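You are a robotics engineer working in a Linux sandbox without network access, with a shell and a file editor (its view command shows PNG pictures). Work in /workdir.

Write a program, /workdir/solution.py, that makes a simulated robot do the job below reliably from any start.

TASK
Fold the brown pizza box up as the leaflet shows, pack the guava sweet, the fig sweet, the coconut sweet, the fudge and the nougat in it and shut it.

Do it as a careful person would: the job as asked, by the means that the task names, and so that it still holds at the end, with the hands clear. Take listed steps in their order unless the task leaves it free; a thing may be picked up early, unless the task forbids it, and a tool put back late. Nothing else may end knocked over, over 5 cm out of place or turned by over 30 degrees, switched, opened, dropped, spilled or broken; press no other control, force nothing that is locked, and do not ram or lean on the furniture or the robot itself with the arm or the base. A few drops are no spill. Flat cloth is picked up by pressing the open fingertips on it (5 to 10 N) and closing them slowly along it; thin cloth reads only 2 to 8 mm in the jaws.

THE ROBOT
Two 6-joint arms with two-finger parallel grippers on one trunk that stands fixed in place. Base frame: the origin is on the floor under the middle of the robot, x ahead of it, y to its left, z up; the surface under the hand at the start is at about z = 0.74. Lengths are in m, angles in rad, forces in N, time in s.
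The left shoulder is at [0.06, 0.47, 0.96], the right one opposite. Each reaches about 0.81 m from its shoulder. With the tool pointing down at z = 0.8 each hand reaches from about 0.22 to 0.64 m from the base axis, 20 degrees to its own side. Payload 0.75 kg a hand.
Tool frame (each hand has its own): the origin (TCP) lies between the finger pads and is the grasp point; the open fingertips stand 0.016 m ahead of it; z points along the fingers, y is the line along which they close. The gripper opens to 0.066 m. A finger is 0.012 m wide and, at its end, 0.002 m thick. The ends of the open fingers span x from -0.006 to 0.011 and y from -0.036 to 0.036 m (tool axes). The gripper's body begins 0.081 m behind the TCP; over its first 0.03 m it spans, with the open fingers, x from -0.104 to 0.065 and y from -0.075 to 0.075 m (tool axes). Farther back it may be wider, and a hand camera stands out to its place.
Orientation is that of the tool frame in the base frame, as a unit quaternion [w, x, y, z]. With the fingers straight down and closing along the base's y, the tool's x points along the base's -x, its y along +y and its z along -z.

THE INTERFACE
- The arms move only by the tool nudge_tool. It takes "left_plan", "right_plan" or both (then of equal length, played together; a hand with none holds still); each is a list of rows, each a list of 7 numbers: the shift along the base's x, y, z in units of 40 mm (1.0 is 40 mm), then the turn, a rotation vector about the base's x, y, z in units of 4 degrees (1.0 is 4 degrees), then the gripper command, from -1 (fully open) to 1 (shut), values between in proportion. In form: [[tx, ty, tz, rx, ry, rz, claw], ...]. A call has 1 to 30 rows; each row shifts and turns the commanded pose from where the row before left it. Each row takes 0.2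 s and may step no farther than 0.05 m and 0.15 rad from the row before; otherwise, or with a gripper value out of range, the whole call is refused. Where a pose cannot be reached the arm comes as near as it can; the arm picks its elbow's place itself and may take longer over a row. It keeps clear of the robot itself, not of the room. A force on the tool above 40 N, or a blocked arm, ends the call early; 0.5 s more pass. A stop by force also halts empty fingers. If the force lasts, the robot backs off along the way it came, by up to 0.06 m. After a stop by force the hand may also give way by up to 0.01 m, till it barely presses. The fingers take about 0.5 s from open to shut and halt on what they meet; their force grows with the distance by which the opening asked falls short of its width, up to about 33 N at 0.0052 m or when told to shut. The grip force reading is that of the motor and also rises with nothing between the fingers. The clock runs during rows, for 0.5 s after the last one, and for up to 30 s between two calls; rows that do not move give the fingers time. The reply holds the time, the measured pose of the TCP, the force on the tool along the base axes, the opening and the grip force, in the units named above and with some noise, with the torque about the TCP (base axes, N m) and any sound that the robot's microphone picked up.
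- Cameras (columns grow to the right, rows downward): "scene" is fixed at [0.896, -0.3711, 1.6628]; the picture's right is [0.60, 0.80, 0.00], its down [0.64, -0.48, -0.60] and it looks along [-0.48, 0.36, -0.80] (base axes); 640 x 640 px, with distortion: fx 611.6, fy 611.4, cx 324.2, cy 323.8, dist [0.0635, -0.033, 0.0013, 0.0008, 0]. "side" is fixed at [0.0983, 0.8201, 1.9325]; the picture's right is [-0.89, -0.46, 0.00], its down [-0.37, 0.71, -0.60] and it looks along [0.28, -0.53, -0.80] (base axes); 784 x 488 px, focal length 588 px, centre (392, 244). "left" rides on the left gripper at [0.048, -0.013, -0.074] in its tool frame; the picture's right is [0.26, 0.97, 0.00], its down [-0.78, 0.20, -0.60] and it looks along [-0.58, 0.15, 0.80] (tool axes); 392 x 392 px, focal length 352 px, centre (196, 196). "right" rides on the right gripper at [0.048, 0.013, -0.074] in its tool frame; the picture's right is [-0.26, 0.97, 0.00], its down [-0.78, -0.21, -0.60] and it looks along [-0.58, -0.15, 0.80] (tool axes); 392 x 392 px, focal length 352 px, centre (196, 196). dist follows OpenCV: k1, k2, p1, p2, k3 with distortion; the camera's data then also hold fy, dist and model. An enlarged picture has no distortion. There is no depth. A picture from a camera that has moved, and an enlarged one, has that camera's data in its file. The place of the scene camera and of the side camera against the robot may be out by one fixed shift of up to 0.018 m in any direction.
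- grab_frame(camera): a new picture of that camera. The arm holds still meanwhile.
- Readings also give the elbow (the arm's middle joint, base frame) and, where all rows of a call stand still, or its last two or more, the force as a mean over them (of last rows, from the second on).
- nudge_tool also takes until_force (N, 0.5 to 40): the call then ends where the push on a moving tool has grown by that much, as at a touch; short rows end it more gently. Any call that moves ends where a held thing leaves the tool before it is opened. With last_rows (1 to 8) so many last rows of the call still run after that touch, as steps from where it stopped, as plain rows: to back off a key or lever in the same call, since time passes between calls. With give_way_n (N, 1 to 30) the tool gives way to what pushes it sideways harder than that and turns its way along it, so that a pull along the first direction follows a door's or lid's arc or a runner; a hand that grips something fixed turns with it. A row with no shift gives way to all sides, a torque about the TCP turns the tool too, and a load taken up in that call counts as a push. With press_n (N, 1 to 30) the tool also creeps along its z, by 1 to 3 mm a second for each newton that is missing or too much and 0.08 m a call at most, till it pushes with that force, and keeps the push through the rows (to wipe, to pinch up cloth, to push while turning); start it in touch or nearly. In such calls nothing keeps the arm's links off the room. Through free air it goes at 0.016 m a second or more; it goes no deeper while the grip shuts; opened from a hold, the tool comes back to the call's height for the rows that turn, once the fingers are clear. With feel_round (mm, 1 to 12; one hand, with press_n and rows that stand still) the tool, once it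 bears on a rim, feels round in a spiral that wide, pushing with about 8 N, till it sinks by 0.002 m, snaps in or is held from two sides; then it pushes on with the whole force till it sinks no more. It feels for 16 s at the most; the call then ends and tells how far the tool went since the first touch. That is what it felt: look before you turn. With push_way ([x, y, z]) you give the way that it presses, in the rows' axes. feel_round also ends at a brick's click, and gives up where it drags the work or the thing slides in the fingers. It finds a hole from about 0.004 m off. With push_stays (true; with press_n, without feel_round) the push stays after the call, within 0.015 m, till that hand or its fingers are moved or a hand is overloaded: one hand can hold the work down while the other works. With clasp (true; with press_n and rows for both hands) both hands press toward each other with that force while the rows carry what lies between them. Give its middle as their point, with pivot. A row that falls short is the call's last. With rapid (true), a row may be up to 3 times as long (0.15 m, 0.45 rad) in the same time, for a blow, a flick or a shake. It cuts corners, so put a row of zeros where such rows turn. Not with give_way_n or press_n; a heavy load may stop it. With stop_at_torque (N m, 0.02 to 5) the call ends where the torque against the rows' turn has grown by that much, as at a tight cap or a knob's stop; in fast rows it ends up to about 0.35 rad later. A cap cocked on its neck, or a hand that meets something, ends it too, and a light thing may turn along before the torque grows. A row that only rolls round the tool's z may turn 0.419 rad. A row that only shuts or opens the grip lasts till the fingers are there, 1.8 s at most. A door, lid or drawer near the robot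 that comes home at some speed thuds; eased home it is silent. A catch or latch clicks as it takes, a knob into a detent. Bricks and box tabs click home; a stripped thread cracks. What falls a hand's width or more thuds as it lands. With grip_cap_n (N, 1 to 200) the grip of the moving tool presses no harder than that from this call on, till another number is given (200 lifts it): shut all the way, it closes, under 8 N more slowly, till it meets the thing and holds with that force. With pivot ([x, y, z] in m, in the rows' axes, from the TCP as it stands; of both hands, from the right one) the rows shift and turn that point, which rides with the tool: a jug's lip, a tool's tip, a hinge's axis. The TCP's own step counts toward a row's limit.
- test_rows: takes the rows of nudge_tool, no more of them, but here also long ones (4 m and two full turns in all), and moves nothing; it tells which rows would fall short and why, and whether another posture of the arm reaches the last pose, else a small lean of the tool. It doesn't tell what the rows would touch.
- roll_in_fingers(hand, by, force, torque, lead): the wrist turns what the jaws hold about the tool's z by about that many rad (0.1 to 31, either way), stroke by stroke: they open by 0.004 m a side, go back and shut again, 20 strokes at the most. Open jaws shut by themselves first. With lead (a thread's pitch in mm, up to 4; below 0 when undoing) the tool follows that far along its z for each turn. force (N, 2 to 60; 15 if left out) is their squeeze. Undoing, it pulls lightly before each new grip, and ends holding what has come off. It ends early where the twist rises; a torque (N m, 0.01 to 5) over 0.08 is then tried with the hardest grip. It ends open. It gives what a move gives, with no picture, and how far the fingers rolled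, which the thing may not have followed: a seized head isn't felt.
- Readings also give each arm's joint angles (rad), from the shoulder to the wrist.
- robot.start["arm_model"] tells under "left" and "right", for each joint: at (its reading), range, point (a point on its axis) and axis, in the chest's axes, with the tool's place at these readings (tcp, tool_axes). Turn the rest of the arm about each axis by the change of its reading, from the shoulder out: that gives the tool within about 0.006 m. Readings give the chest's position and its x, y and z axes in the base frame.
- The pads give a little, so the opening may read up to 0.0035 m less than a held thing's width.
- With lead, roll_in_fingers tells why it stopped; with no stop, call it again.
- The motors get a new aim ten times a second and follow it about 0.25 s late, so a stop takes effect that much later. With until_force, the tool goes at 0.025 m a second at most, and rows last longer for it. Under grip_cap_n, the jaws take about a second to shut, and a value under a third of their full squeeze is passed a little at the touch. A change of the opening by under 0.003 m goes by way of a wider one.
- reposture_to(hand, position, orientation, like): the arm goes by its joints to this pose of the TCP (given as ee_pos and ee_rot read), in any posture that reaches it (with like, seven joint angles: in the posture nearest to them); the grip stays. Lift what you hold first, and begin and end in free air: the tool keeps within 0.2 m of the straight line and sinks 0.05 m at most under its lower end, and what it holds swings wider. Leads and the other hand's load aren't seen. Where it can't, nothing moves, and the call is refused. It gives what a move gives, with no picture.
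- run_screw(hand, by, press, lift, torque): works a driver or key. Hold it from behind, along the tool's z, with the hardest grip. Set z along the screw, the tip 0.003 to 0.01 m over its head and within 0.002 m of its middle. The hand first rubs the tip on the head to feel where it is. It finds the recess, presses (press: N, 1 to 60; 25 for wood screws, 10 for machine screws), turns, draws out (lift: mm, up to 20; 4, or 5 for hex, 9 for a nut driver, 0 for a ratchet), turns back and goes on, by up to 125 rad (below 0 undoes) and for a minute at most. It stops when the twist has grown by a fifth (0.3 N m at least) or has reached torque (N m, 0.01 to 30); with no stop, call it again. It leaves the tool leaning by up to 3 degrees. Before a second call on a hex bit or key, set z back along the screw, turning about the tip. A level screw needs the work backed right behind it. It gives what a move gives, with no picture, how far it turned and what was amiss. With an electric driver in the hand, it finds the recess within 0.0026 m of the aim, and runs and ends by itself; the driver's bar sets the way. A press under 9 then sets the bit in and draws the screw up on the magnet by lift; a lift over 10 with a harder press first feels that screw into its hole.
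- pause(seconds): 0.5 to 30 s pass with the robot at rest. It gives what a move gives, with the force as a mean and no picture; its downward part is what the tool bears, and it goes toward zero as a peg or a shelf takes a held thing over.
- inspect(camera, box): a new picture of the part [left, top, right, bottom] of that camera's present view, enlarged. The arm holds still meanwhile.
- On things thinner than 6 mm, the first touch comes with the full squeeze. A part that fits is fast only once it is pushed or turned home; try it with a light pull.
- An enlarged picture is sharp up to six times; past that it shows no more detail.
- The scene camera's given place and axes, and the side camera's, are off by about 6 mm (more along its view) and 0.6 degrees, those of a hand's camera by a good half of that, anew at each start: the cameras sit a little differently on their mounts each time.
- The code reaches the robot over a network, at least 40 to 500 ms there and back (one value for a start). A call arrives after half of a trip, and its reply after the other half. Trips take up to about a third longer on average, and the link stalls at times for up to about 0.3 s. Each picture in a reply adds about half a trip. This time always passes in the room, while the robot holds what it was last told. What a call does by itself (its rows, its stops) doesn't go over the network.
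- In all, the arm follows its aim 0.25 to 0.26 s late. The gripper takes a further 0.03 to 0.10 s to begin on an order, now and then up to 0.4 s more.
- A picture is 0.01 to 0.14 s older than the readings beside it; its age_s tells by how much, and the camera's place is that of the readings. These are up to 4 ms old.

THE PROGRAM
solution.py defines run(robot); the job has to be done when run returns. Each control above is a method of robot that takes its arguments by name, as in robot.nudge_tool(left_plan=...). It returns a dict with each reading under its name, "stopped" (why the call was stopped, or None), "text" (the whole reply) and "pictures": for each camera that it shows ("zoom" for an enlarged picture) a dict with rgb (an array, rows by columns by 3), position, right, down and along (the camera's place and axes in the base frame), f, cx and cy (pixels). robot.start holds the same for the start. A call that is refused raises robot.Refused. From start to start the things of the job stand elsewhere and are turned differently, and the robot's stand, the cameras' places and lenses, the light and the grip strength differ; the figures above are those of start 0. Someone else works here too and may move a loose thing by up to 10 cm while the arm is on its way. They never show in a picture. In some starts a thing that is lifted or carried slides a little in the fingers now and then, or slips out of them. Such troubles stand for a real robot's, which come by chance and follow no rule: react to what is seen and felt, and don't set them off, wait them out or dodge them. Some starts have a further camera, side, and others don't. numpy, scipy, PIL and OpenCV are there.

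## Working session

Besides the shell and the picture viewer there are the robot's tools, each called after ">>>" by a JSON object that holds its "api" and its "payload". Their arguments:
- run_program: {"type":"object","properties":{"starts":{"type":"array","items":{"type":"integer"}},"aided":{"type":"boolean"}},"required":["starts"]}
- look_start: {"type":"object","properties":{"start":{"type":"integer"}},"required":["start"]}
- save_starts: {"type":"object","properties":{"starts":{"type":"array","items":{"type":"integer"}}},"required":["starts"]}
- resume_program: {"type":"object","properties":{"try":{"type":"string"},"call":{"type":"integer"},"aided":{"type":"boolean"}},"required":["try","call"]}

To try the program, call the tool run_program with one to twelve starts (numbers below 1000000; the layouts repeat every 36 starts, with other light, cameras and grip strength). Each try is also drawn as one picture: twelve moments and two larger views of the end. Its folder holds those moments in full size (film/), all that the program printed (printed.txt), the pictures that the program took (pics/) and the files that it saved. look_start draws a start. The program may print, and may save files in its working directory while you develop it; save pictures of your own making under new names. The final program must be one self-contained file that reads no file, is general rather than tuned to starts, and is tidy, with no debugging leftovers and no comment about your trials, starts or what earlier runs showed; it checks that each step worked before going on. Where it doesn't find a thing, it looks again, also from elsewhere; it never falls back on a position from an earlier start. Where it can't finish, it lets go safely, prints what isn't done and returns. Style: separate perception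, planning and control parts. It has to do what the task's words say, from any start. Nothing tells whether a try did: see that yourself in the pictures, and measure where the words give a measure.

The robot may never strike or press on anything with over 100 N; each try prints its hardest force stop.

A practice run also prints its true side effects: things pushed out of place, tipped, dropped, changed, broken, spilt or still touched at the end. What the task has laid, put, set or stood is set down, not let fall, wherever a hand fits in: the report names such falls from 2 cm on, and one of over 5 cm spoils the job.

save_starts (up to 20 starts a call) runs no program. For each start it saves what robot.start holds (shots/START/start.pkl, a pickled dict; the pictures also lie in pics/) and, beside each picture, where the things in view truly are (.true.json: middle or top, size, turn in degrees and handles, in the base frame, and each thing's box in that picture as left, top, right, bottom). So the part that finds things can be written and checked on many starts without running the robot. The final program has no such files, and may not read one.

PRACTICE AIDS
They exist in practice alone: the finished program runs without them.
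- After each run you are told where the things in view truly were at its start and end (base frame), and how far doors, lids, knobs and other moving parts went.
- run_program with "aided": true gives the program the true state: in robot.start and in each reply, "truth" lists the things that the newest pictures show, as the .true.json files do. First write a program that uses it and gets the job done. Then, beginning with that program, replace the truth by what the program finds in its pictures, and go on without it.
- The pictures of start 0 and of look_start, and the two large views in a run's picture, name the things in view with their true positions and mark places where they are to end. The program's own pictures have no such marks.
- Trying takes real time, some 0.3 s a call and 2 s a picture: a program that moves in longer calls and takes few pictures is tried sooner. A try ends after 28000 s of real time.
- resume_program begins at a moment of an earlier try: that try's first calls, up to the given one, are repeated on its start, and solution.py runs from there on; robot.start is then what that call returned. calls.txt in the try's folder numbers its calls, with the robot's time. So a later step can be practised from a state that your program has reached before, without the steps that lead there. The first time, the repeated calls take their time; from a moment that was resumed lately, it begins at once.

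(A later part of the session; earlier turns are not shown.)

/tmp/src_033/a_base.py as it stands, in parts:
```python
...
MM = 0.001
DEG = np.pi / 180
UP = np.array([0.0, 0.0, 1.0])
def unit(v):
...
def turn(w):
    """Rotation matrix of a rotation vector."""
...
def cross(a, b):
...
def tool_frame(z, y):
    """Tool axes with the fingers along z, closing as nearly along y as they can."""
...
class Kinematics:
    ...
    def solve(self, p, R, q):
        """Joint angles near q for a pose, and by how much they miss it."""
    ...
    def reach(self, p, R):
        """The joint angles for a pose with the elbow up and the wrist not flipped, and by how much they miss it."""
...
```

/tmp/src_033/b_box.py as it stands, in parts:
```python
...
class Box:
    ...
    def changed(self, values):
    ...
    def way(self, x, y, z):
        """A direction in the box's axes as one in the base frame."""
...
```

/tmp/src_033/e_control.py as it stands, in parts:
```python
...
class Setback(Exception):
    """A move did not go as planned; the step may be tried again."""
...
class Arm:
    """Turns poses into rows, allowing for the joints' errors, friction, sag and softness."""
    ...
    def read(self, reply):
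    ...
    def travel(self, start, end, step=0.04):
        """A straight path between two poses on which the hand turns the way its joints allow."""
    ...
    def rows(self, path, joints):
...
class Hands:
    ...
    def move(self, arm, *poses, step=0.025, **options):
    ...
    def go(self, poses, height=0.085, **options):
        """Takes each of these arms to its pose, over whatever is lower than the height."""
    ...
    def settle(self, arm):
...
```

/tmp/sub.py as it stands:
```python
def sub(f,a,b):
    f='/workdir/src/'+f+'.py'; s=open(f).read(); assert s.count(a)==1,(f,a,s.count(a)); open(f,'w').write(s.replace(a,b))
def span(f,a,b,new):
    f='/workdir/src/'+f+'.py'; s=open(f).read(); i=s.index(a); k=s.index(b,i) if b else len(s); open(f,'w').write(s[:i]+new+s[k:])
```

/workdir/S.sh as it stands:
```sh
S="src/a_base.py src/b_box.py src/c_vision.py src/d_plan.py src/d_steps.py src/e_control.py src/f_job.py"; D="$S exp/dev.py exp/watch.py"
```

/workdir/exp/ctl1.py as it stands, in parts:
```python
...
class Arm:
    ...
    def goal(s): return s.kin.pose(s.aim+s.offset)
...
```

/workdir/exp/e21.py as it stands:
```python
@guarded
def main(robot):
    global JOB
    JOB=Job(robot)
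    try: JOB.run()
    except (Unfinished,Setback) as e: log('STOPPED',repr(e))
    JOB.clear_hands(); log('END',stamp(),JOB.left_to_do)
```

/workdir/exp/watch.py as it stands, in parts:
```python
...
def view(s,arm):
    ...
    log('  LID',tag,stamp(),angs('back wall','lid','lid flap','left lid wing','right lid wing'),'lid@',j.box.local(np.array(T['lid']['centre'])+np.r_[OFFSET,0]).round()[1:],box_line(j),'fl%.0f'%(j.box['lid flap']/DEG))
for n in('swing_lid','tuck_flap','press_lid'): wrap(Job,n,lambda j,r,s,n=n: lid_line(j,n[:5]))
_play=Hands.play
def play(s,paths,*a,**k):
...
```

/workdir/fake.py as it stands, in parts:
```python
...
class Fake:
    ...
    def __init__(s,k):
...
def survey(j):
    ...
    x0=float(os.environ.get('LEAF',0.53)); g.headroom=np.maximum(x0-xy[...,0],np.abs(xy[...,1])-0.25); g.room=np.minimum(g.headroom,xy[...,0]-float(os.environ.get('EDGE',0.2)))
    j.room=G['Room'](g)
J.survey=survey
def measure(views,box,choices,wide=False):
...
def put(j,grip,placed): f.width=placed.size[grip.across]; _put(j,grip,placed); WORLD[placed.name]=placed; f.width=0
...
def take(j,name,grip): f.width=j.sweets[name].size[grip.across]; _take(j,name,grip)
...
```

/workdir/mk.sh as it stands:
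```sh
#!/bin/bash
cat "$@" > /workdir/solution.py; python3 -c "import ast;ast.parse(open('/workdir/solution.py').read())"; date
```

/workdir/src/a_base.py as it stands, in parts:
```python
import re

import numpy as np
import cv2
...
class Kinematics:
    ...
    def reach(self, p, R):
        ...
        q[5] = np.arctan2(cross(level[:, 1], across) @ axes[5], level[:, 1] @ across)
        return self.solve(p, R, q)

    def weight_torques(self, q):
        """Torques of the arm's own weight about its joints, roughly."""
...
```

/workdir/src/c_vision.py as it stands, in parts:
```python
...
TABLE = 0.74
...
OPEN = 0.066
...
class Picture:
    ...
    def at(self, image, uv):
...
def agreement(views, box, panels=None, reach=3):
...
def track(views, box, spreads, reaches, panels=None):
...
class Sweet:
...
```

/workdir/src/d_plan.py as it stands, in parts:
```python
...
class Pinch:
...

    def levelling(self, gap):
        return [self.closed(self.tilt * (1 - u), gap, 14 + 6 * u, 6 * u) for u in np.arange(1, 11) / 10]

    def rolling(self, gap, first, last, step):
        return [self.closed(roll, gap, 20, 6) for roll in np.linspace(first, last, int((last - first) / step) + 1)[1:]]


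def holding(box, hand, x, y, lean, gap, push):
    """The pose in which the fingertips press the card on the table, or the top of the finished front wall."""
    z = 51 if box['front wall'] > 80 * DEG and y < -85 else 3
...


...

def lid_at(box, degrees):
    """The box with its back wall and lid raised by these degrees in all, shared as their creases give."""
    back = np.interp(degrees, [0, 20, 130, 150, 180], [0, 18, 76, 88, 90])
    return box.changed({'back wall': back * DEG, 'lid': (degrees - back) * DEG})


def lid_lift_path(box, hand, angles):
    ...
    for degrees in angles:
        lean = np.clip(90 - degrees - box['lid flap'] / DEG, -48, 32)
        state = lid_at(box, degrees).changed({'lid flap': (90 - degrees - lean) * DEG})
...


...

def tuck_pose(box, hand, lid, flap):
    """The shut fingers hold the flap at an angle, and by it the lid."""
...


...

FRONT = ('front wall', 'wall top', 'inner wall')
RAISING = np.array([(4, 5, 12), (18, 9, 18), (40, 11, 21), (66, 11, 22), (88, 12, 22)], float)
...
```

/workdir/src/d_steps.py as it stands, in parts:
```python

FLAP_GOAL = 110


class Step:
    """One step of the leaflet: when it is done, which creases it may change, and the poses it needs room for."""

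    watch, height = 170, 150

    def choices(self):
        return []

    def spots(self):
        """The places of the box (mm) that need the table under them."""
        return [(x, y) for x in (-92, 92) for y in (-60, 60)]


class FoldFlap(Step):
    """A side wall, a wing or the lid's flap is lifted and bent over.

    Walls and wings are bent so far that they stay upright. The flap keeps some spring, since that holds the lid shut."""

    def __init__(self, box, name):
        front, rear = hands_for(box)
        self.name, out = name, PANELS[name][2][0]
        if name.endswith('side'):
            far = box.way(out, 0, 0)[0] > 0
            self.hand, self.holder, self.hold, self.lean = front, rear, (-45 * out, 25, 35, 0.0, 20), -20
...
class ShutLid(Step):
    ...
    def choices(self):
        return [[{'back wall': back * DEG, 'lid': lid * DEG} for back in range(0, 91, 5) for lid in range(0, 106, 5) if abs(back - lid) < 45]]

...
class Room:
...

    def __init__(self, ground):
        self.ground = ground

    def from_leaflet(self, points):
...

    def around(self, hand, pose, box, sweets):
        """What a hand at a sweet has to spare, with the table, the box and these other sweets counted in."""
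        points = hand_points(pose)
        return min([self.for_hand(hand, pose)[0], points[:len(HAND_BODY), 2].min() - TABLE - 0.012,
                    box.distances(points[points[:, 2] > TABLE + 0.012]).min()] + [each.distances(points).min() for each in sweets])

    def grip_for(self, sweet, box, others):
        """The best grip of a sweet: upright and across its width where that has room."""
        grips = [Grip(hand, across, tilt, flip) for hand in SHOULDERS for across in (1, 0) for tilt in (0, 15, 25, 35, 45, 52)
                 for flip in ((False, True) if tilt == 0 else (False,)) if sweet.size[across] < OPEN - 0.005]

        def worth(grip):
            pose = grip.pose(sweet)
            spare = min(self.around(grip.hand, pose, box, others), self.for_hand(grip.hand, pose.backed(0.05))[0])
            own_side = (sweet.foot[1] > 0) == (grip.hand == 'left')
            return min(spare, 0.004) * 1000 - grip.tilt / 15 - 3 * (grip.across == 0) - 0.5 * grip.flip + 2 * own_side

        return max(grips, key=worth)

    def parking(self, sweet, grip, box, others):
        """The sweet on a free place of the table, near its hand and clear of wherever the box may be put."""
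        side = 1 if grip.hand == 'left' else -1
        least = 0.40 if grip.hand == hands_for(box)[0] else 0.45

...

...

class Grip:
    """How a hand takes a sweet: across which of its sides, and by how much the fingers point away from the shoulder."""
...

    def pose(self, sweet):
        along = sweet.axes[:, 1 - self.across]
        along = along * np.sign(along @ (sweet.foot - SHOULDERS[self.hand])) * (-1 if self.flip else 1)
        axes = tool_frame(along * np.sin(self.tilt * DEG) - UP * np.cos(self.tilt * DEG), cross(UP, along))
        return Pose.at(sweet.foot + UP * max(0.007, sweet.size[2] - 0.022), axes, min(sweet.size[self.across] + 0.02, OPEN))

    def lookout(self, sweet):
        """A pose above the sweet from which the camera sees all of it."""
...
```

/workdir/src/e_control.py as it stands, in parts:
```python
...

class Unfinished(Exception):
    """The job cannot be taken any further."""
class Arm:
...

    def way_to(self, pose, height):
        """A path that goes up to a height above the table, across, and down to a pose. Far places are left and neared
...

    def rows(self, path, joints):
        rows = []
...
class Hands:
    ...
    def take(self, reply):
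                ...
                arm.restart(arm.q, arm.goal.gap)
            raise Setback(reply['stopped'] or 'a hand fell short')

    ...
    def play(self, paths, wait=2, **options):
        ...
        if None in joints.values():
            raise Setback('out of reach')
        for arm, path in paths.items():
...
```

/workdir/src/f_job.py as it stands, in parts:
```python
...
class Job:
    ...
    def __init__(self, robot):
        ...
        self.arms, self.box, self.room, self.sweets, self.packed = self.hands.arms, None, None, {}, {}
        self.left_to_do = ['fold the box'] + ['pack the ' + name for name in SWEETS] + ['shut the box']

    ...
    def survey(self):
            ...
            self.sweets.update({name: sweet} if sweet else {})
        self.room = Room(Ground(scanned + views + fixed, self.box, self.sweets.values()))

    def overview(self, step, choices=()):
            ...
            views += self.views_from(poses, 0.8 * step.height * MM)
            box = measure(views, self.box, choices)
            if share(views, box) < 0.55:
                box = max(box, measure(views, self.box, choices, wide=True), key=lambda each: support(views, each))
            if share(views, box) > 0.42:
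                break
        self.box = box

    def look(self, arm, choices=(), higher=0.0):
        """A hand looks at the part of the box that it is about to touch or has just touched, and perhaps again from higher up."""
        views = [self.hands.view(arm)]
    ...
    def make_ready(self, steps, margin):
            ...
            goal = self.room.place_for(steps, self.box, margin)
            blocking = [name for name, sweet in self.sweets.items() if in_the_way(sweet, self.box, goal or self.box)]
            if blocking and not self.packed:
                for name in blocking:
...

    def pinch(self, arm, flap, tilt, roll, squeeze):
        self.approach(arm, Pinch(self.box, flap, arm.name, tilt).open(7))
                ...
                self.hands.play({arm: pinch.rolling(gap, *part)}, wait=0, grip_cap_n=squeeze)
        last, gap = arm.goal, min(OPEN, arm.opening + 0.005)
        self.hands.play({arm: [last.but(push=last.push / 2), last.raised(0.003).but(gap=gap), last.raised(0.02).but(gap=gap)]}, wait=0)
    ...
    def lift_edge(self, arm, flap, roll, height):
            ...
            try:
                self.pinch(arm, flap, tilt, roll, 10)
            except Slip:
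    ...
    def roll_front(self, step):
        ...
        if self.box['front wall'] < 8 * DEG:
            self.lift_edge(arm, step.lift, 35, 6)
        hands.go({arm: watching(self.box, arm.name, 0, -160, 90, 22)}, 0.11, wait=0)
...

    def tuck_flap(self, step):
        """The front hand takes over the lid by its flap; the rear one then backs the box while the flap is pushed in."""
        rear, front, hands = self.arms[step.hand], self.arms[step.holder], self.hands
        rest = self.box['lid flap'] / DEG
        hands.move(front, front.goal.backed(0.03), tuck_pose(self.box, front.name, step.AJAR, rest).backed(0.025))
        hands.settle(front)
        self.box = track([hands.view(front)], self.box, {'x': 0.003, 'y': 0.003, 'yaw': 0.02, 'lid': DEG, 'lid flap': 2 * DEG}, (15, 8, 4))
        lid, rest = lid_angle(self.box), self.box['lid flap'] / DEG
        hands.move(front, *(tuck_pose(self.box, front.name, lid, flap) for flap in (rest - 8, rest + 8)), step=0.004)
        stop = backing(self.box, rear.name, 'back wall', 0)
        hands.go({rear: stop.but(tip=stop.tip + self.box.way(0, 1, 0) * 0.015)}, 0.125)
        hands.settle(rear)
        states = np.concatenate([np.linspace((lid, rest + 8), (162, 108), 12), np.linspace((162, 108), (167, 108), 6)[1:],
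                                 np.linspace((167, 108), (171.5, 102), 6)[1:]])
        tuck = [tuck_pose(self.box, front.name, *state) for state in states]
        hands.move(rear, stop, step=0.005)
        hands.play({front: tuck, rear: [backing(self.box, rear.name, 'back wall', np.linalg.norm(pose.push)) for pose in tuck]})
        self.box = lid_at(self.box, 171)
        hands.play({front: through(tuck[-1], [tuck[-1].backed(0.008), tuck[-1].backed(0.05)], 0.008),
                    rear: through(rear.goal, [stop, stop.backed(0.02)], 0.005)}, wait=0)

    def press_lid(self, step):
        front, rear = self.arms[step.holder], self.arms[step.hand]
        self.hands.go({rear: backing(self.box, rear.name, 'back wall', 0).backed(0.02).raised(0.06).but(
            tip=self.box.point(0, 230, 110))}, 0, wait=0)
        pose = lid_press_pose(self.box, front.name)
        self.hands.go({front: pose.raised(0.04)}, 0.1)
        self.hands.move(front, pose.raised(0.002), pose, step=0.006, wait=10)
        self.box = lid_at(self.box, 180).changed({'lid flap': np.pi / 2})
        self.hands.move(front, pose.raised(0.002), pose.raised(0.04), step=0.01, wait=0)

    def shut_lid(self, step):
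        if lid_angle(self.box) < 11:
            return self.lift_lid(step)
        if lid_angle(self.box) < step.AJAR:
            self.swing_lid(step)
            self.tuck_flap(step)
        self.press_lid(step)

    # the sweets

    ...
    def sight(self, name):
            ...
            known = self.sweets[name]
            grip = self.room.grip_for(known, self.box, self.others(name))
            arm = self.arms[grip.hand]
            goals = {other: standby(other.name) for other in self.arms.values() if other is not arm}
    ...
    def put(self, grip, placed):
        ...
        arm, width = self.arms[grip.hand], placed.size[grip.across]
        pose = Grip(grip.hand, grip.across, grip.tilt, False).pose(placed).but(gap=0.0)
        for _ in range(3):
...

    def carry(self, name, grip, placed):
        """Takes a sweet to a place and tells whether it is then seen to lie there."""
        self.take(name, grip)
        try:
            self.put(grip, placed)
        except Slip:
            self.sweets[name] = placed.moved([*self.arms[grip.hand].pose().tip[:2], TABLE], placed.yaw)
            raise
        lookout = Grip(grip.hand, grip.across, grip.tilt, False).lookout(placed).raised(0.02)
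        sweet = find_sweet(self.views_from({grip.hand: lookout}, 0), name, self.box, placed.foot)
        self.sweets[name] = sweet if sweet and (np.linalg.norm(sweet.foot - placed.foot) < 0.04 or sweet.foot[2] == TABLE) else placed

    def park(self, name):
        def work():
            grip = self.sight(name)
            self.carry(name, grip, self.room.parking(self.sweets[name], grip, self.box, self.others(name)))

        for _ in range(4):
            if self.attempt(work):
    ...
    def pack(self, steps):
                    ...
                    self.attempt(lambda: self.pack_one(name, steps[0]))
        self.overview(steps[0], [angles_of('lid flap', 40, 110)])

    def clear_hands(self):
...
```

```bash
cd /workdir; cat > /tmp/ed.py <<'E'
exec(open('/tmp/sub.py').read())
# pinch
span('d_plan','    def levelling(self, gap):','def holding(','''    def levelling(self, gap):
        return [self.closed(self.tilt * (1 - u), gap, 14 + 6 * u, 4 * u) for u in np.arange(1, 6) / 5]

    def rolling(self, gap, last, push):
        """A brisk roll, since the inner tip creeps on the card while the crease is at its stiffest."""
        return [self.closed(roll, gap, push, 3) for roll in np.r_[0, 2, between(6, last, 6)]]


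''')
span('f_job','    def pinch(self','        last, gap = arm.goal','''    def pinch(self, arm, flap, tilt, roll):
        self.approach(arm, Pinch(self.box, flap, arm.name, tilt).open(7))
        pinch = Pinch(self.box, flap, arm.name, tilt)
        self.hands.move(arm, pinch.open(3), pinch.open(-0.5, 14), wait=0)
        self.hands.play({arm: [pinch.open(-0.5, 14, 0)]}, grip_cap_n=10, wait=0)
        least = max(arm.opening - 0.005, (flap.width + 1) * MM)
        if arm.opening > least:
            self.hands.play({arm: pinch.levelling(arm.opening)}, wait=0)
        if arm.opening > least:
            push = np.clip(55 - np.linalg.norm(arm.force), 20, 28)
            self.hands.play({arm: pinch.rolling(arm.opening, roll, push)}, wait=0, grip_cap_n=16)
''')
sub('f_job','self.pinch(arm, flap, tilt, roll, 10)','self.pinch(arm, flap, tilt, roll)')
sub('f_job','self.lift_edge(arm, step.lift, 35, 6)','self.lift_edge(arm, step.lift, 31, 6)')
sub('f_job','''    def look(self, arm, choices=(), higher=0.0):
''','''    def look(self, arm, choices=(), higher=0.0):
''')
sub('f_job','''        box = measure(views, self.box, choices)
        found, expected = agreement(views, box)
        if found < 0.3 * expected - 5:
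            raise Setback('the box is not where it was')
        self.box = box
''','''        for wide in (False, True)[:len(views)]:
            box = measure(views, self.box, choices, wide)
            found, expected = agreement(views, box)
            if found > (0.5 if wide else 0.3) * expected - 5:
                self.box = box
                return
        raise Setback('the box is not where it was')
''')
# lid
span('d_plan','def tuck_pose(','FRONT = (','''FLAP_GOAL = 110
FLAP_REST = set_after(FLAP_GOAL)


def tuck_pose(box, hand, lid, flap):
    """The outer finger holds the flap at an angle, and the inner one keeps the lid from springing up."""
    state, axes = lid_at(box, lid).changed({'lid flap': flap * DEG}), leaning(box, hand, (0, -40), (0, 1))
    return against(state, 'lid flap', (0, 353.5), axes, 0.034, (finger_on(axes, box.way(0, -1, 0)),), moment(162, flap, FLAP_REST) / 0.026)


def lid_press_pose(box, hand, lid=180, gap=56, lean=20, force=8.0):
    """The inner finger presses on the lid, with the outer one in front of the box."""
    axes = leaning(box, hand, (0, -lean), (0, 1))
    return against(lid_at(box, lid), 'lid', (0, 297), axes, gap * MM, (finger_on(axes, box.way(0, 1, 0)),), force)


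def tuck_path(box, hand, lid):
    """Bends the flap in, lowers it behind the front wall, hands the lid over to the inner finger and presses it home."""
    stops = [(lid, FLAP_REST + 8), (162, 112), (167, 112), (170.5, 106)]
    path = [tuck_pose(box, hand, *state) for first, last, count in zip(stops, stops[1:], (12, 6, 6))
            for state in np.linspace(first, last, count)[1:]]
    path += through(path[-1], [lid_press_pose(box, hand, 171, *hold, 1.5) for hold in ((41, 29), (48, 24), (56, 20))], 0.006)
    return path + [lid_press_pose(box, hand, degrees, force=force) for degrees, force in zip(np.linspace(172, 180, 7), np.linspace(2, 8, 7))]


''')
sub('d_plan','''    return box.changed({'back wall': back * DEG, 'lid': (degrees - back) * DEG})
''','''    return box.changed(lid_state(back, degrees - back))
''')
sub('d_plan','''def lid_at(box, degrees):''','''def lid_state(back, lid):
    """The creases of the back wall, the lid and its flap, which stands square once it is inside the box."""
    return {'back wall': back * DEG, 'lid': lid * DEG, 'lid flap': (90 if back + lid > 172 else FLAP_REST) * DEG}


def lid_at(box, degrees):''')
sub('d_plan',"90 - degrees - box['lid flap'] / DEG, -48","90 - degrees - FLAP_REST, -48")
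sub('d_steps','''FLAP_GOAL = 110


''','')
sub('d_steps',"[[{'back wall': back * DEG, 'lid': lid * DEG} for back","[[lid_state(back, lid) for back")
span('f_job','    def tuck_flap(','    # the sweets','''    def tuck_flap(self, step):
        """The front hand takes over the lid by its flap; the rear one then backs the box while the flap is pushed in."""
        rear, front, hands = self.arms[step.hand], self.arms[step.holder], self.hands
        hands.move(front, front.goal.backed(0.03), tuck_pose(self.box, front.name, step.AJAR, FLAP_REST).backed(0.025))
        hands.settle(front)
        self.box = track([hands.view(front)], self.box, {'x': 0.003, 'y': 0.003, 'yaw': 0.02, 'lid': DEG, 'lid flap': 2 * DEG}, (15, 8, 4))
        lid = lid_angle(self.box)
        hands.move(front, *(tuck_pose(self.box, front.name, lid, FLAP_REST + more) for more in (-8, 8)), step=0.004)
        stop = backing(self.box, rear.name, 'back wall', 0)
        hands.go({rear: stop.but(tip=stop.tip + self.box.way(0, 1, 0) * 0.015)}, 0.125)
        hands.settle(rear)
        hands.move(rear, stop, step=0.005)
        tuck = tuck_path(self.box, front.name, lid)
        self.box = lid_at(self.box, 180)
        pushes = [max(pose.push @ self.box.way(0, 1, 0), 0) for pose in tuck]
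        hands.play({front: tuck, rear: [backing(self.box, rear.name, 'back wall', push) for push in pushes]}, wait=8)
        hands.play({front: through(tuck[-1], [tuck[-1].raised(0.002), tuck[-1].raised(0.05)], 0.01),
                    rear: through(rear.goal, [stop.but(tip=stop.tip + self.box.way(0, 0.02, 0.03))], 0.008)}, wait=0)

    def press_lid(self, step):
        front, rear = self.arms[step.holder], self.arms[step.hand]
        pose = lid_press_pose(self.box, front.name)
        self.hands.go({front: pose.raised(0.04), rear: watching(self.box, rear.name, 0, step.watch, step.height)}, 0.12)
        self.hands.move(front, pose.raised(0.002), pose, step=0.006, wait=10)
        self.box = lid_at(self.box, 180)
        self.hands.move(front, pose.raised(0.002), pose.raised(0.04), step=0.01, wait=0)

    def shut_lid(self, step):
        if lid_angle(self.box) < 11:
            self.lift_lid(step)
        elif lid_angle(self.box) < step.AJAR:
            self.swing_lid(step)
            self.tuck_flap(step)
        else:
            self.press_lid(step)

''')
sub('f_job','''        self.overview(steps[0], [angles_of('lid flap', 40, 110)])
''','''        self.box = self.box.changed({'lid flap': FLAP_REST * DEG})
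        self.overview(steps[0])
''')
# sweets
sub('e_control','''class Unfinished(''','''class Short(Setback):
    """A hand cannot get to where it was sent."""


class Unfinished(''')
sub('e_control',"raise Setback(reply['stopped'] or 'a hand fell short')","raise Setback(reply['stopped']) if reply['stopped'] else Short('a hand fell short')")
sub('e_control',"raise Setback('out of reach')","raise Short('out of reach')")
span('d_steps','    def around(','    def parking(','''    def around(self, hand, pose, box, sweets):
        """What a hand at a sweet has to spare, with the table, the box and these other sweets counted in."""
        points = hand_points(pose)
        platform = np.linalg.norm(np.maximum(points[:len(HAND_BODY), ::2] - PLATFORM, 0), axis=1).min() - 0.028
        return min([self.for_hand(hand, pose)[0], points[:len(HAND_BODY), 2].min() - TABLE - 0.012, platform,
                    box.distances(points[points[:, 2] > TABLE + 0.012]).min()] + [each.distances(points).min() for each in sweets])

    def grip_for(self, sweet, box, others, failed):
        """The best grip of a sweet: upright and across its width where that has room, and none that has failed."""
        grips = [Grip(hand, across, tilt, flip) for hand in SHOULDERS for across in (1, 0) for tilt in (0, 15, 25, 35, 45, 52, -15, -28)
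                 for flip in ((False, True) if tilt <= 0 else (False,)) if sweet.size[across] < OPEN - 0.005]

        def worth(grip):
            pose = grip.pose(sweet)
            spare = min(self.around(grip.hand, pose, box, others), self.for_hand(grip.hand, pose.backed(0.05))[0])
            own_side = (sweet.foot[1] > 0) == (grip.hand == 'left')
            return (min(spare, 0.004) * 1000 - abs(grip.tilt) / 15 - 3 * (grip.across == 0) - 0.5 * grip.flip + 2 * own_side
                    - 8 * failed.count(grip))

        return max(grips, key=worth)

''')
sub('d_steps',"least = 0.40 if","least = 0.42 if")
span('d_steps','class Grip:','    def pose(self, sweet)','''class Grip(namedtuple('Grip', 'hand across tilt flip')):
    """How a hand takes a sweet: across which of its sides, by how much the fingers point away from the shoulder, and
    whether the camera is turned away from it."""

''')
sub('d_steps','''        along = along * np.sign(along @ (sweet.foot - SHOULDERS[self.hand])) * (-1 if self.flip else 1)
        axes = tool_frame(along * np.sin(self.tilt * DEG) - UP * np.cos(self.tilt * DEG), cross(UP, along))
''','''        along = along * np.sign(along @ (sweet.foot - SHOULDERS[self.hand]))
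        axes = tool_frame(along * np.sin(self.tilt * DEG) - UP * np.cos(self.tilt * DEG), cross(UP, along) * (-1 if self.flip else 1))
''')
sub('a_base','import re\n','import re\nfrom collections import namedtuple\n')
sub('f_job','''        self.left_to_do = [''','''        self.failed = {name: [] for name in SWEETS}
        self.left_to_do = [''')
sub('f_job','''            grip = self.room.grip_for(known, self.box, self.others(name))
''','''            grip = self.room.grip_for(known, self.box, self.others(name), self.failed[name])
''')
span('f_job','    def carry(','    def park(','''    def carry(self, name, grip, placed):
        """Takes a sweet to a place, and notes where it is then seen to lie if that is elsewhere."""
        try:
            self.take(name, grip)
        except Short:
            self.failed[name].append(grip)
            raise
        self.failed[name], grip = [], grip._replace(flip=False)
        try:
            self.put(grip, placed)
        except Slip:
            self.sweets[name] = placed.moved([*self.arms[grip.hand].pose().tip[:2], TABLE], placed.yaw)
            raise
        sweet = find_sweet(self.views_from({grip.hand: grip.lookout(placed).raised(0.02)}, 0), name, self.box, placed.foot)
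        if sweet and np.linalg.norm(sweet.foot - placed.foot) > 0.012:
            self.sweets[name] = sweet

''')
sub('f_job',"pose = Grip(grip.hand, grip.across, grip.tilt, False).pose(placed).but(gap=0.0)","pose = grip.pose(placed).but(gap=0.0)")
sub('f_job',"if in_the_way(sweet, self.box, goal or self.box)]","\n                        if in_the_way(sweet, self.box, goal or self.box) and len(self.failed[name]) < 4]")
sub('f_job',"self.sweets.items() \n","self.sweets.items()\n")
E
python3 /tmp/ed.py; sed -i "s/for n in('swing_lid','tuck_flap','press_lid')/for n in('swing_lid','tuck_flap','press_lid','lift_lid')/" exp/watch.py; . ./S.sh; ./mk.sh $D exp/e21.py; for k in 29 11 25 15; do (V=1 LEAF=0.52 python3 fake.py $k > /tmp/f$k.txt 2>&1 &) ; done; sleep 100; grep -v "^MARK" /tmp/f29.txt | cut -c1-170
```

```text
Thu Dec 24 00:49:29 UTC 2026
TEXT #1 cli
sight #14 t56 gua 215,201,159 h26 l 1 -28 flip
put gua 420,420,0 h26 unseen
drag to at 350,20,180
NEAR 38 fold_flap {hands rails-blob: 19}
NEAR 40 fold_flap {hands rails-blob: 19}
drag to at 382,20,180
NEAR 47 pinch>pinch {left rails-platform: 12}
NEAR 49 pinch>pinch {left rails-platform: 10}
NEAR 56 fold_flap {left rails-platform: 12}
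NEAR 57 fold_flap {hands rails-blob: 18}
NEAR 59 fold_flap {hands rails-blob: 18}
drag to at 354,20,180
NEAR 71 tuck_ear>approach {right rails-platform: 7}
NEAR 81 tuck_ear>approach {left rails-platform: 6}
NEAR 99 roll_front {left carriage-inner wall: 0}
TEXT #99 click
NEAR 100 roll_front {hands rails-blob: 17}
rolled 0/0/0
sight #107 t336 coc 417,280,22 h22 l 1 0
put coc 420,540,0 h22 unseen
drag to at 346,30,180
NEAR 129 fold_flap>hold {left reach: 21}
NEAR 131 fold_flap {hands blob-blob: 13}
NEAR 134 overview>views_from {left reach: 17}
drag to at 378,50,180
NEAR 148 fold_flap>hold {left reach: 21}
NEAR 150 fold_flap {hands blob-blob: 13}
NEAR 153 overview>views_from {left reach: 17}
NEAR 163 fold_flap>hold {left reach: 21}
NEAR 165 fold_flap {hands blob-rails: 10}
NEAR 167 overview>views_from {left reach: 17}
drag to at 358,30,180
sight #172 t510 gua 420,420,0 h26 l 1 0
put gua 317,74,0 h26 unseen
sight #180 t529 fig 331,358,37 h28 l 1 0
put fig 399,74,0 h28 unseen
sight #188 t548 coc 420,540,0 h22 l 1 0
put coc 358,26,0 h22 unseen
sight #196 t568 fud 420,-453,25 h24 r 1 0
put fud 399,-22,0 h24 unseen
sight #204 t588 nou 323,-451,59 h24 r 1 0
put nou 317,-22,0 h24 unseen
END #233 t684 []
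time 683.6999999999999 calls 233
```

```bash
cd /workdir; cat > /tmp/ed.py <<'E'
exec(open('/tmp/sub.py').read())
sub('d_steps','''    def lookout(self, sweet):''','''    def turned_back(self):
        """The same hold on the sweet, with the camera towards the shoulder."""
        return Grip(self.hand, self.across, -self.tilt, False) if self.flip else self

    def lookout(self, sweet):''')
sub('f_job',"[], grip._replace(flip=False)","[], grip.turned_back()")
sub('d_steps',"        side = 1 if grip.hand == 'left' else -1\n","        side, grip = 1 if grip.hand == 'left' else -1, grip.turned_back()\n")
sub('f_job',"if in_the_way(sweet, self.box, goal or self.box) and","if in_the_way(sweet, self.box, goal or self.box) and")
E
python3 /tmp/ed.py; for k in 11 25 15; do echo == $k; grep -v "^MARK" /tmp/f$k.txt | grep -E "sight|SET|SING|END|CRASH|Error|lid|tuck_fl" | cut -c1-170; done; . ./S.sh; ./mk.sh $D exp/e21.py; V=1 LEAF=0.52 python3 fake.py 29 | head -8
```

```text
== 11
sight #14 t56 coc 431,237,26 h22 l 1 0
sight #43 t136 fud 533,-188,157 h24 r 1 52
sight #118 t371 gua 313,258,18 h26 l 1 0
sight #126 t390 fig 227,228,31 h28 l 1 -28
sight #191 t564 gua 420,540,0 h26 l 1 0
sight #199 t583 fig 300,420,0 h28 l 1 0
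sight #207 t602 coc 420,420,0 h22 l 1 0
sight #215 t622 fud 510,-570,0 h24 r 1 0
sight #223 t643 nou 567,-504,54 h24 r 1 0
END #252 t739 []
== 25
sight #14 t54 nou 289,-288,95 h24 r 1 0
sight #42 t129 fud 448,-259,69 h24 r 1 0
sight #168 t499 gua 275,562,56 h26 l 1 -15
sight #176 t516 gua 420,570,0 h26 l 1 0
sight #184 t536 fig 470,469,161 h28 l 1 0
sight #193 t560 coc 233,456,10 h22 l 1 -15 flip
sight #202 t581 coc 420,450,0 h22 l 1 0
sight #210 t601 fud 420,-570,0 h24 r 1 0
sight #218 t621 nou 420,-450,0 h24 r 1 0
END #247 t716 []
== 15
sight #14 t53 fud 359,-336,41 h24 r 1 0
sight #22 t72 nou 281,-264,96 h24 r 1 15
sight #167 t493 gua 246,306,169 h26 l 1 -15 flip
sight #176 t515 gua 420,480,0 h26 l 1 0
sight #184 t534 fig 549,321,51 h28 l 1 -15
sight #192 t552 fig 420,480,0 h28 l 1 0
sight #200 t571 coc 428,365,156 h22 l 1 0
sight #208 t590 fud 420,-450,0 h24 r 1 0
sight #216 t610 nou 420,-570,0 h24 r 1 0
END #245 t705 []
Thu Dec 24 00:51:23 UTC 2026
TEXT #1 cli
sight #14 t56 gua 215,201,159 h26 l 1 -28 flip
SING/JUMP left [ 17.  18. 230. -41.  19.  55.]
SING/JUMP left [ 17.  28. 232. -84.  10.  99.]
SING/JUMP left [ 17.  28. 232. -84.  10.  99.]
SING/JUMP left [ 17.  28. 232. -84.  10.  99.]
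SING/JUMP left [ 17.  28. 232. -84.  10.  99.]
SING/JUMP left [ 17.  28. 232. -86.  10. 101.]
```

```bash
cd /workdir; python3 - <<'E'
exec(open('/workdir/vis.py').read())
start=pickle.load(open(f'/workdir/shots/29/start.pkl','rb')); a=Arm('left',start); print((a.kinematics.limits*100).round())
for tilt,flip in((-28,True),(-15,True),(-28,False),(28,False),(15,False),(25,False),(35,False),(45,False),(52,False)):
  g=Grip('left',1,tilt,flip)
  for x in(0.3,0.36,0.42,0.48,0.54):
    s=Sweet('g',[x,0.45,0.74],0,[0.058,0.038,0.026])
    if np.linalg.norm(s.foot-SHOULDERS['left'])-0.33-0.22*np.sin(tilt*DEG)<0: continue
    print(tilt,flip,x,*[((q*100).round()[[2,4,5]],round(m,3)) for q,m in (a.kinematics.reach(*p.tool()) for p in(g.pose(s),g.pose(s).raised(0.07),g.lookout(s).raised(0.02)))])
E
```

```text
[[-305.  305.]
 [-182.  122.]
 [   3.  311.]
 [-305.  305.]
 [-183.  220.]
 [-305.  305.]]
-28 True 0.3 (array([ 215.,  101., -305.]), 0.011) (array([ 213.,  123., -305.]), 0.009) (array([ 196.,  131., -305.]), 0.01)
-28 True 0.36 (array([ 190.,  115., -305.]), 0.011) (array([ 189.,  133., -305.]), 0.01) (array([ 169.,  143., -305.]), 0.01)
-28 True 0.42 (array([ 162.,  130., -305.]), 0.011) (array([ 160.,  146., -305.]), 0.01) (array([ 137.,  157., -305.]), 0.011)
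-28 True 0.48 (array([ 128.,  148., -305.]), 0.011) (array([ 126.,  162., -305.]), 0.011) (array([  95.,  178., -305.]), 0.011)
-28 True 0.54 (array([  79.,  173., -305.]), 0.011) (array([  77.,  186., -305.]), 0.011) (array([   4.,  220., -305.]), 0.029)
-15 True 0.3 (array([ 233.,   74., -305.]), 0.008) (array([ 230.,   99., -305.]), 0.007) (array([ 214.,  108., -305.]), 0.008)
-15 True 0.36 (array([ 209.,   86., -305.]), 0.009) (array([ 207.,  107., -305.]), 0.008) (array([ 190.,  117., -305.]), 0.009)
-15 True 0.42 (array([ 184.,  100., -305.]), 0.01) (array([ 181.,  118., -305.]), 0.009) (array([ 162.,  128., -305.]), 0.01)
-15 True 0.48 (array([ 154.,  114., -305.]), 0.01) (array([ 152.,  130., -305.]), 0.01) (array([ 129.,  143., -305.]), 0.01)
-15 True 0.54 (array([ 119.,  133., -305.]), 0.011) (array([ 116.,  147., -305.]), 0.011) (array([  81.,  166., -305.]), 0.011)
-28 False 0.3 (array([212., 102.,   3.]), 0.0) (array([211., 123.,   4.]), 0.0) (array([209., 131.,   4.]), 0.0)
-28 False 0.36 (array([187., 116.,   3.]), 0.0) (array([186., 134.,   4.]), 0.0) (array([184., 141.,   4.]), 0.0)
-28 False 0.42 (array([159., 131.,   3.]), 0.0) (array([158., 147.,   4.]), 0.0) (array([156., 153.,   4.]), 0.0)
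-28 False 0.48 (array([124., 149.,   3.]), 0.0) (array([123., 163.,   3.]), 0.0) (array([121., 169.,   3.]), 0.0)
-28 False 0.54 (array([ 72., 176.,   3.]), 0.0) (array([ 70., 189.,   3.]), 0.0) (array([ 66., 195.,   4.]), 0.0)
28 False 0.48 (array([ 221.,   -3., -155.]), 0.0) (array([220.,  23.,  18.]), 0.0) (array([236.,  18.,  24.]), 0.0)
28 False 0.54 (array([197.,  14.,  22.]), 0.0) (array([196.,  32.,  12.]), 0.0) (array([213.,  27.,  15.]), 0.0)
15 False 0.42 (array([227.,  25.,  13.]), 0.0) (array([224.,  49.,   9.]), 0.0) (array([237.,  49.,  11.]), 0.0)
15 False 0.48 (array([203.,  37.,   9.]), 0.0) (array([201.,  57.,   7.]), 0.0) (array([215.,  55.,   8.]), 0.0)
15 False 0.54 (array([177.,  51.,   7.]), 0.0) (array([175.,  68.,   6.]), 0.0) (array([191.,  64.,   7.]), 0.0)
25 False 0.48 (array([218.,   9.,  33.]), 0.0) (array([216.,  31.,  13.]), 0.0) (array([231.,  27.,  17.]), 0.0)
25 False 0.54 (array([193.,  22.,  14.]), 0.0) (array([191.,  41.,  10.]), 0.0) (array([208.,  35.,  12.]), 0.0)
35 False 0.48 (array([230., -21., -12.]), 0.0) (array([229.,   4., 108.]), 0.0) (array([245.,  -6., -83.]), 0.0)
35 False 0.54 (array([206.,  -8., -37.]), 0.0) (array([206.,  13.,  30.]), 0.0) (array([223.,   6.,  66.]), 0.0)
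45 False 0.54 (array([217., -38.,  -7.]), 0.0) (array([218., -18., -20.]), 0.0) (array([235., -27., -13.]), 0.0)
52 False 0.54 (array([222., -60.,  -4.]), 0.0) (array([225., -40.,  -8.]), 0.0) (array([241., -50.,  -6.]), 0.0)
```

```bash
cd /workdir; nproc; cat > /tmp/ed.py <<'E'
exec(open('/tmp/sub.py').read())
span('d_steps','    def turned_back(self):','    def lookout(self, sweet):','')
sub('f_job',"[], grip.turned_back()","[], grip._replace(flip=False)")
sub('d_steps',"        side, grip = 1 if grip.hand == 'left' else -1, grip.turned_back()\n","        side, grip = 1 if grip.hand == 'left' else -1, grip._replace(flip=False)\n")
sub('d_steps',"52, -15, -28)","52, -15, -25, -35)")
sub('d_steps',"if tilt <= 0 else","if tilt == 0 else")
E
python3 /tmp/ed.py; . ./S.sh; ./mk.sh $D exp/e21.py; cat > allfake.sh <<'E'
#!/bin/bash
# dry-runs layouts with the leaflet where it truly is
cd /workdir; export OMP_NUM_THREADS=1 OPENBLAS_NUM_THREADS=1
for k in "$@"; do echo $k; done | xargs -P $(nproc) -I{} sh -c 'V=1 python3 fake.py {} > /tmp/f{}.txt 2>&1'
E
chmod +x allfake.sh; python3 - <<'E'
import pickle
L=pickle.load(open('/workdir/layouts.pkl','rb')); print(L[0].keys()); print([T for n,T in L[0].items() if 'leaf' in n])
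E
```

```text
2
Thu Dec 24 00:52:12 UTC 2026
dict_keys(['brown pizza box', 'guava sweet', 'brown pizza box inside', 'fig sweet', 'coconut sweet', 'fudge', 'nougat', 'brown pizza box right back ear', 'brown pizza box right side', 'brown pizza box back wall', 'brown pizza box right lid wing', 'brown pizza box inner wall', 'brown pizza box lid', 'brown pizza box wall top', 'brown pizza box front wall', 'brown pizza box left front ear'])
[]
```

```bash
cd /workdir; time ./allfake.sh 29 9 12 22; for k in 29 9 12 22; do echo == $k; grep -v "^MARK" /tmp/f$k.txt | grep -E "sight|SET|SING|END|CRASH|Error|lid|tuck_fl" | cut -c1-170 | uniq | head -24; done
```

```text
== 29
sight #14 t54 gua 215,201,159 h26 l 1 -35
sight #107 t331 coc 417,280,22 h22 l 1 0
sight #168 t495 gua 420,420,0 h26 l 1 0
sight #176 t514 fig 331,358,37 h28 l 1 0
sight #184 t533 coc 420,540,0 h22 l 1 0
sight #192 t553 fud 420,-453,25 h24 r 1 0
sight #200 t573 nou 323,-451,59 h24 r 1 0
END #229 t669 []
== 9
sight #148 t442 gua 379,387,124 h26 l 1 0
sight #156 t462 fig 539,345,146 h28 l 1 0
sight #164 t481 coc 480,498,0 h22 l 1 0
sight #172 t501 fud 360,-462,131 h24 r 1 0
SING/JUMP right [  34.   57.  176. -199.   19.  214.]
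SING/JUMP right [  34.   66.  158. -152.   17.  165.]
SING/JUMP right [  33.   76.  138. -100.   20.  112.]
NEAR 180 pack_one>sight {right leaflet: -7}
SING/JUMP right [  33.   80.  138. -122.   18.  134.]
SING/JUMP right [  33.   85.  138. -146.   17.  159.]
NEAR 181 pack_one>sight {right leaflet: -31}
sight #181 t526 nou 744,-281,7 h24 r 1 52
SING/JUMP right [  33.   88.  134. -139.   17.  152.]
SING/JUMP right [  33.   91.  129. -132.   17.  144.]
SING/JUMP right [  32.   94.  125. -123.   17.  135.]
SING/JUMP right [  32.   97.  120. -114.   17.  126.]
SING/JUMP right [  32.  100.  116. -111.   18.  122.]
SING/JUMP right [  32.  104.  112. -106.   18.  118.]
SING/JUMP right [  32.  108.  107. -101.   18.  112.]
SING/JUMP right [ 32. 105. 108. -95.  19. 106.]
SING/JUMP right [ 32. 103. 109. -89.  20. 100.]
SETBACK #194 t538 out of reach [go]
SETBACK #197 t540 out of reach [go]
SETBACK #200 t542 out of reach [go]
== 12
sight #151 t451 gua 670,332,105 h26 l 1 35
SING/JUMP left [  15.   25.  225. -125.   18.  128.]
SING/JUMP left [  12.   24.  227. -133.   14.  136.]
SING/JUMP left [  10.   24.  228. -138.    9.  143.]
SING/JUMP left [   7.   23.  229. -132.    4.  138.]
SING/JUMP left [   7.   33.  230. -274.   10.  280.]
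SING/JUMP left [   7.   33.  230. -276.   10.  281.]
SING/JUMP left [   7.   33.  230. -276.   10.  282.]
SING/JUMP left [   7.   35.  230. -284.   13.  289.]
SING/JUMP left [   7.   37.  230. -289.   15.  294.]
SING/JUMP left [   7.   40.  230. -292.   17.  298.]
SING/JUMP left [   7.   42.  230. -295.   19.  301.]
SING/JUMP left [   7.   39.  230. -292.   17.  298.]
SING/JUMP left [   7.   36.  230. -285.   13.  291.]
SING/JUMP left [   7.   32.  230. -273.   10.  278.]
SING/JUMP left [   7.   28.  230. -247.    6.  252.]
SING/JUMP left [   7.   25.  230. -180.    4.  186.]
SING/JUMP left [   7.   22.  234. -193.    5.  199.]
SING/JUMP left [   7.   18.  237. -203.    5.  210.]
SING/JUMP left [   8.   15.  241. -213.    6.  219.]
SING/JUMP left [   8.   12.  245. -221.    6.  227.]
SING/JUMP left [  8.   5. 244. -77.   7.  84.]
SING/JUMP left [ 12.   6. 240. -82.  17.  92.]
sight #164 t483 gua 480,450,0 h26 l 1 0
== 22
SING/JUMP right [101.  87.  86.  26. 103. -65.]
sight #142 t431 gua 456,425,20 h26 l 1 0
sight #150 t451 fig 546,395,176 h28 l 1 0
sight #158 t471 coc 667,387,24 h22 l 1 15
sight #166 t489 coc 420,450,0 h22 l 1 0
sight #174 t509 fud 468,-298,8 h24 r 1 0
sight #182 t527 nou 333,-395,121 h24 r 1 0
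END #211 t620 []
real	1m12.948s
user	1m12.399s
sys	0m0.390s
```

```bash
cd /workdir; cat > /tmp/ed.py <<'E'
exec(open('/tmp/sub.py').read())
sub('a_base','''        return self.solve(p, R, q)

    def weight''','''        q, miss = self.solve(p, R, q)
        if q[4] < 0:
            q[3:] = q[3] - np.pi * np.sign(q[3]), -q[4], q[5] - np.pi * np.sign(q[5])
        return q, miss

    def weight''')
span('e_control','    def way_to(','    def rows(self','''    def drawn_in(self, pose):
        """A far pose brought nearer along a line from the shoulder, with the fingers pointing less far out."""
        out, by = unit((pose.tip - SHOULDERS[self.name]) * [1, 1, 0]), max(pose.tip[0] - 0.52, 0)
        tilt = np.clip(np.arcsin(pose.axes[:, 2] @ out), 0, 3 * by)
        return pose.but(tip=pose.tip - out * by, axes=turn(cross(UP, out) * tilt) @ pose.axes)

    def way_to(self, pose, height):
        """A path that goes up to a height above the table, across, and down to a pose, and keeps away from the far side."""
        ends = [each.raised(max(0, TABLE + height - each.tip[2])) for each in (self.goal, pose)]
        first, last = map(self.drawn_in, ends) if np.linalg.norm(ends[1].tip - ends[0].tip) > 0.15 else ends
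        up = [self.goal.raised(0)] * bool(self.goal.push.any()) + [ends[0]] + [first] * bool(first.tip[0] < ends[0].tip[0])
        down = [ends[1]] * bool(last.tip[0] < ends[1].tip[0]) + [pose]
        return through(self.goal, up, 0.04) + self.travel(first, last) + through(last, down, 0.04)

''')
sub('d_steps','''    def __init__(self, ground):
        self.ground = ground
''','''    def __init__(self, ground, kinematics):
        self.ground, self.kinematics = ground, kinematics
''')
sub('f_job',"Room(Ground(scanned + views + fixed, self.box, self.sweets.values()))","""Room(Ground(scanned + views + fixed, self.box, self.sweets.values()),
                         {hand: arm.kinematics for hand, arm in self.arms.items()})""")
span('d_steps','    def grip_for(','class Grip(','''    def for_joints(self, hand, pose):
        """Below zero, about in m, where a pose lies beyond a joint's range or straightens the wrist."""
        q, miss = self.kinematics[hand].reach(*pose.tool())
        return min(0.001 - miss, 0.03 * (q[4] - 0.3), 0.03 * (2.9 - abs(q[5])), 0)

    def grip_for(self, sweet, box, others, failed):
        """The best grip of a sweet: upright and across its width where that has room, and none that has failed."""
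        grips = [Grip(hand, across, tilt, flip) for hand in SHOULDERS for across in (1, 0) for tilt in (0, 15, 25, 35, 45, -15, -25, -35)
                 for flip in ((False, True) if tilt == 0 else (False,)) if sweet.size[across] < OPEN - 0.005]

        def worth(grip):
            pose = grip.pose(sweet)
            spare = min(self.around(grip.hand, pose, box, others), self.for_hand(grip.hand, pose.backed(0.05))[0], 0.004)
            own_side = (sweet.foot[1] > 0) == (grip.hand == 'left')
            return ((spare + self.for_joints(grip.hand, pose)) / MM - abs(grip.tilt) / 15 - 0.5 * grip.flip + 2 * own_side
                    - (sweet.size[grip.across] - sweet.size[1]) / (5 * MM) - 8 * failed.count(grip))

        return max(grips, key=worth)

    def parking(self, sweet, grip, box, others):
        """The sweet on a free place of the table, near its hand and clear of wherever the box may be put.

        Fingers that point outwards are turned aside there, so that the wrist stays bent."""
        side, grip = 1 if grip.hand == 'left' else -1, grip._replace(flip=False)
        least, shoulder = 0.42 if grip.hand == hands_for(box)[0] else 0.45, SHOULDERS[grip.hand]
        aside = (grip.tilt > 0) * 55 * DEG * np.sign(cross(sweet.foot - shoulder, grip.pose(sweet).axes[:, 2])[2])

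        def worth(parked):
            apart = min([np.linalg.norm(other.foot - parked.foot) for other in others], default=1) - 0.09
            spare = min(self.around(grip.hand, grip.pose(parked), box, others), apart, np.linalg.norm(parked.foot - shoulder) - 0.33,
                        self.ground.at(self.ground.room, parked.foot[None])[0] - 0.055, 0.01)
            return (spare + self.for_joints(grip.hand, grip.pose(parked)) - 0.02 * np.linalg.norm(parked.foot - sweet.foot)
                    - 0.03 * abs(parked.foot[0] - 0.42))

        return max((sweet.moved([x, side * y, TABLE], aside + (1 - grip.across) * np.pi / 2)
                    for x in np.arange(0.3, 0.58, 0.03) for y in np.arange(least, 0.6, 0.03)), key=worth)


''')
E
python3 /tmp/ed.py; sed -i "s/j.room=G\['Room'\](g)/j.room=G['Room'](g,{h:a.kinematics for h,a in j.arms.items()})/" fake.py; . ./S.sh; ./mk.sh $D exp/e21.py; time LEAF=0.62 ./allfake.sh 9 12 3 14 17 26 27 11; for k in 9 12 3 14 17 26 27 11; do echo == $k; grep -v "^MARK" /tmp/f$k.txt | grep -E "sight.* [1-9-][0-9]+$|sight.* 0 0|SET|SING|END|CRASH|Error|lid|tuck_fl|leaflet" | cut -c1-170 | uniq | head -14; done
```

```text
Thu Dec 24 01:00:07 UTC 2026
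== 9
NEAR 171 pack_one>sight {right leaflet: -10}
sight #171 t501 nou 744,-281,7 h24 r 1 45
NEAR 172 take>take {right leaflet: -15}
NEAR 173 take>take {right leaflet: -25, right body-table: 28}
NEAR 175 put>put {right leaflet: -12}
END #208 t618 []
== 12
sight #139 t423 gua 670,332,105 h26 l 1 35
sight #180 t527 nou 712,-437,106 h24 r 0 25
END #217 t643 []
== 3
sight #14 t54 nou 530,-97,85 h24 r 1 15
sight #155 t466 fig 672,319,17 h28 l 0 35
END #216 t642 []
== 14
sight #179 t521 fud 675,-415,49 h24 r 1 15
END #224 t654 []
== 17
sight #146 t442 fig 670,281,24 h28 l 0 45
END #207 t617 []
== 26
sight #155 t465 fig 691,249,162 h28 l 1 35
NEAR 156 take>take {left leaflet: -30}
NEAR 157 take>take {left leaflet: -37}
NEAR 159 put>put {left leaflet: -27}
END #216 t641 []
== 27
sight #163 t484 coc 682,355,30 h22 l 1 15
sight #187 t543 nou 661,-326,153 h24 r 0 25
END #224 t659 []
== 11
sight #22 t74 fig 227,228,31 h28 l 1 -35
END #232 t679 []
real	2m21.638s
user	2m20.878s
sys	0m0.616s
```

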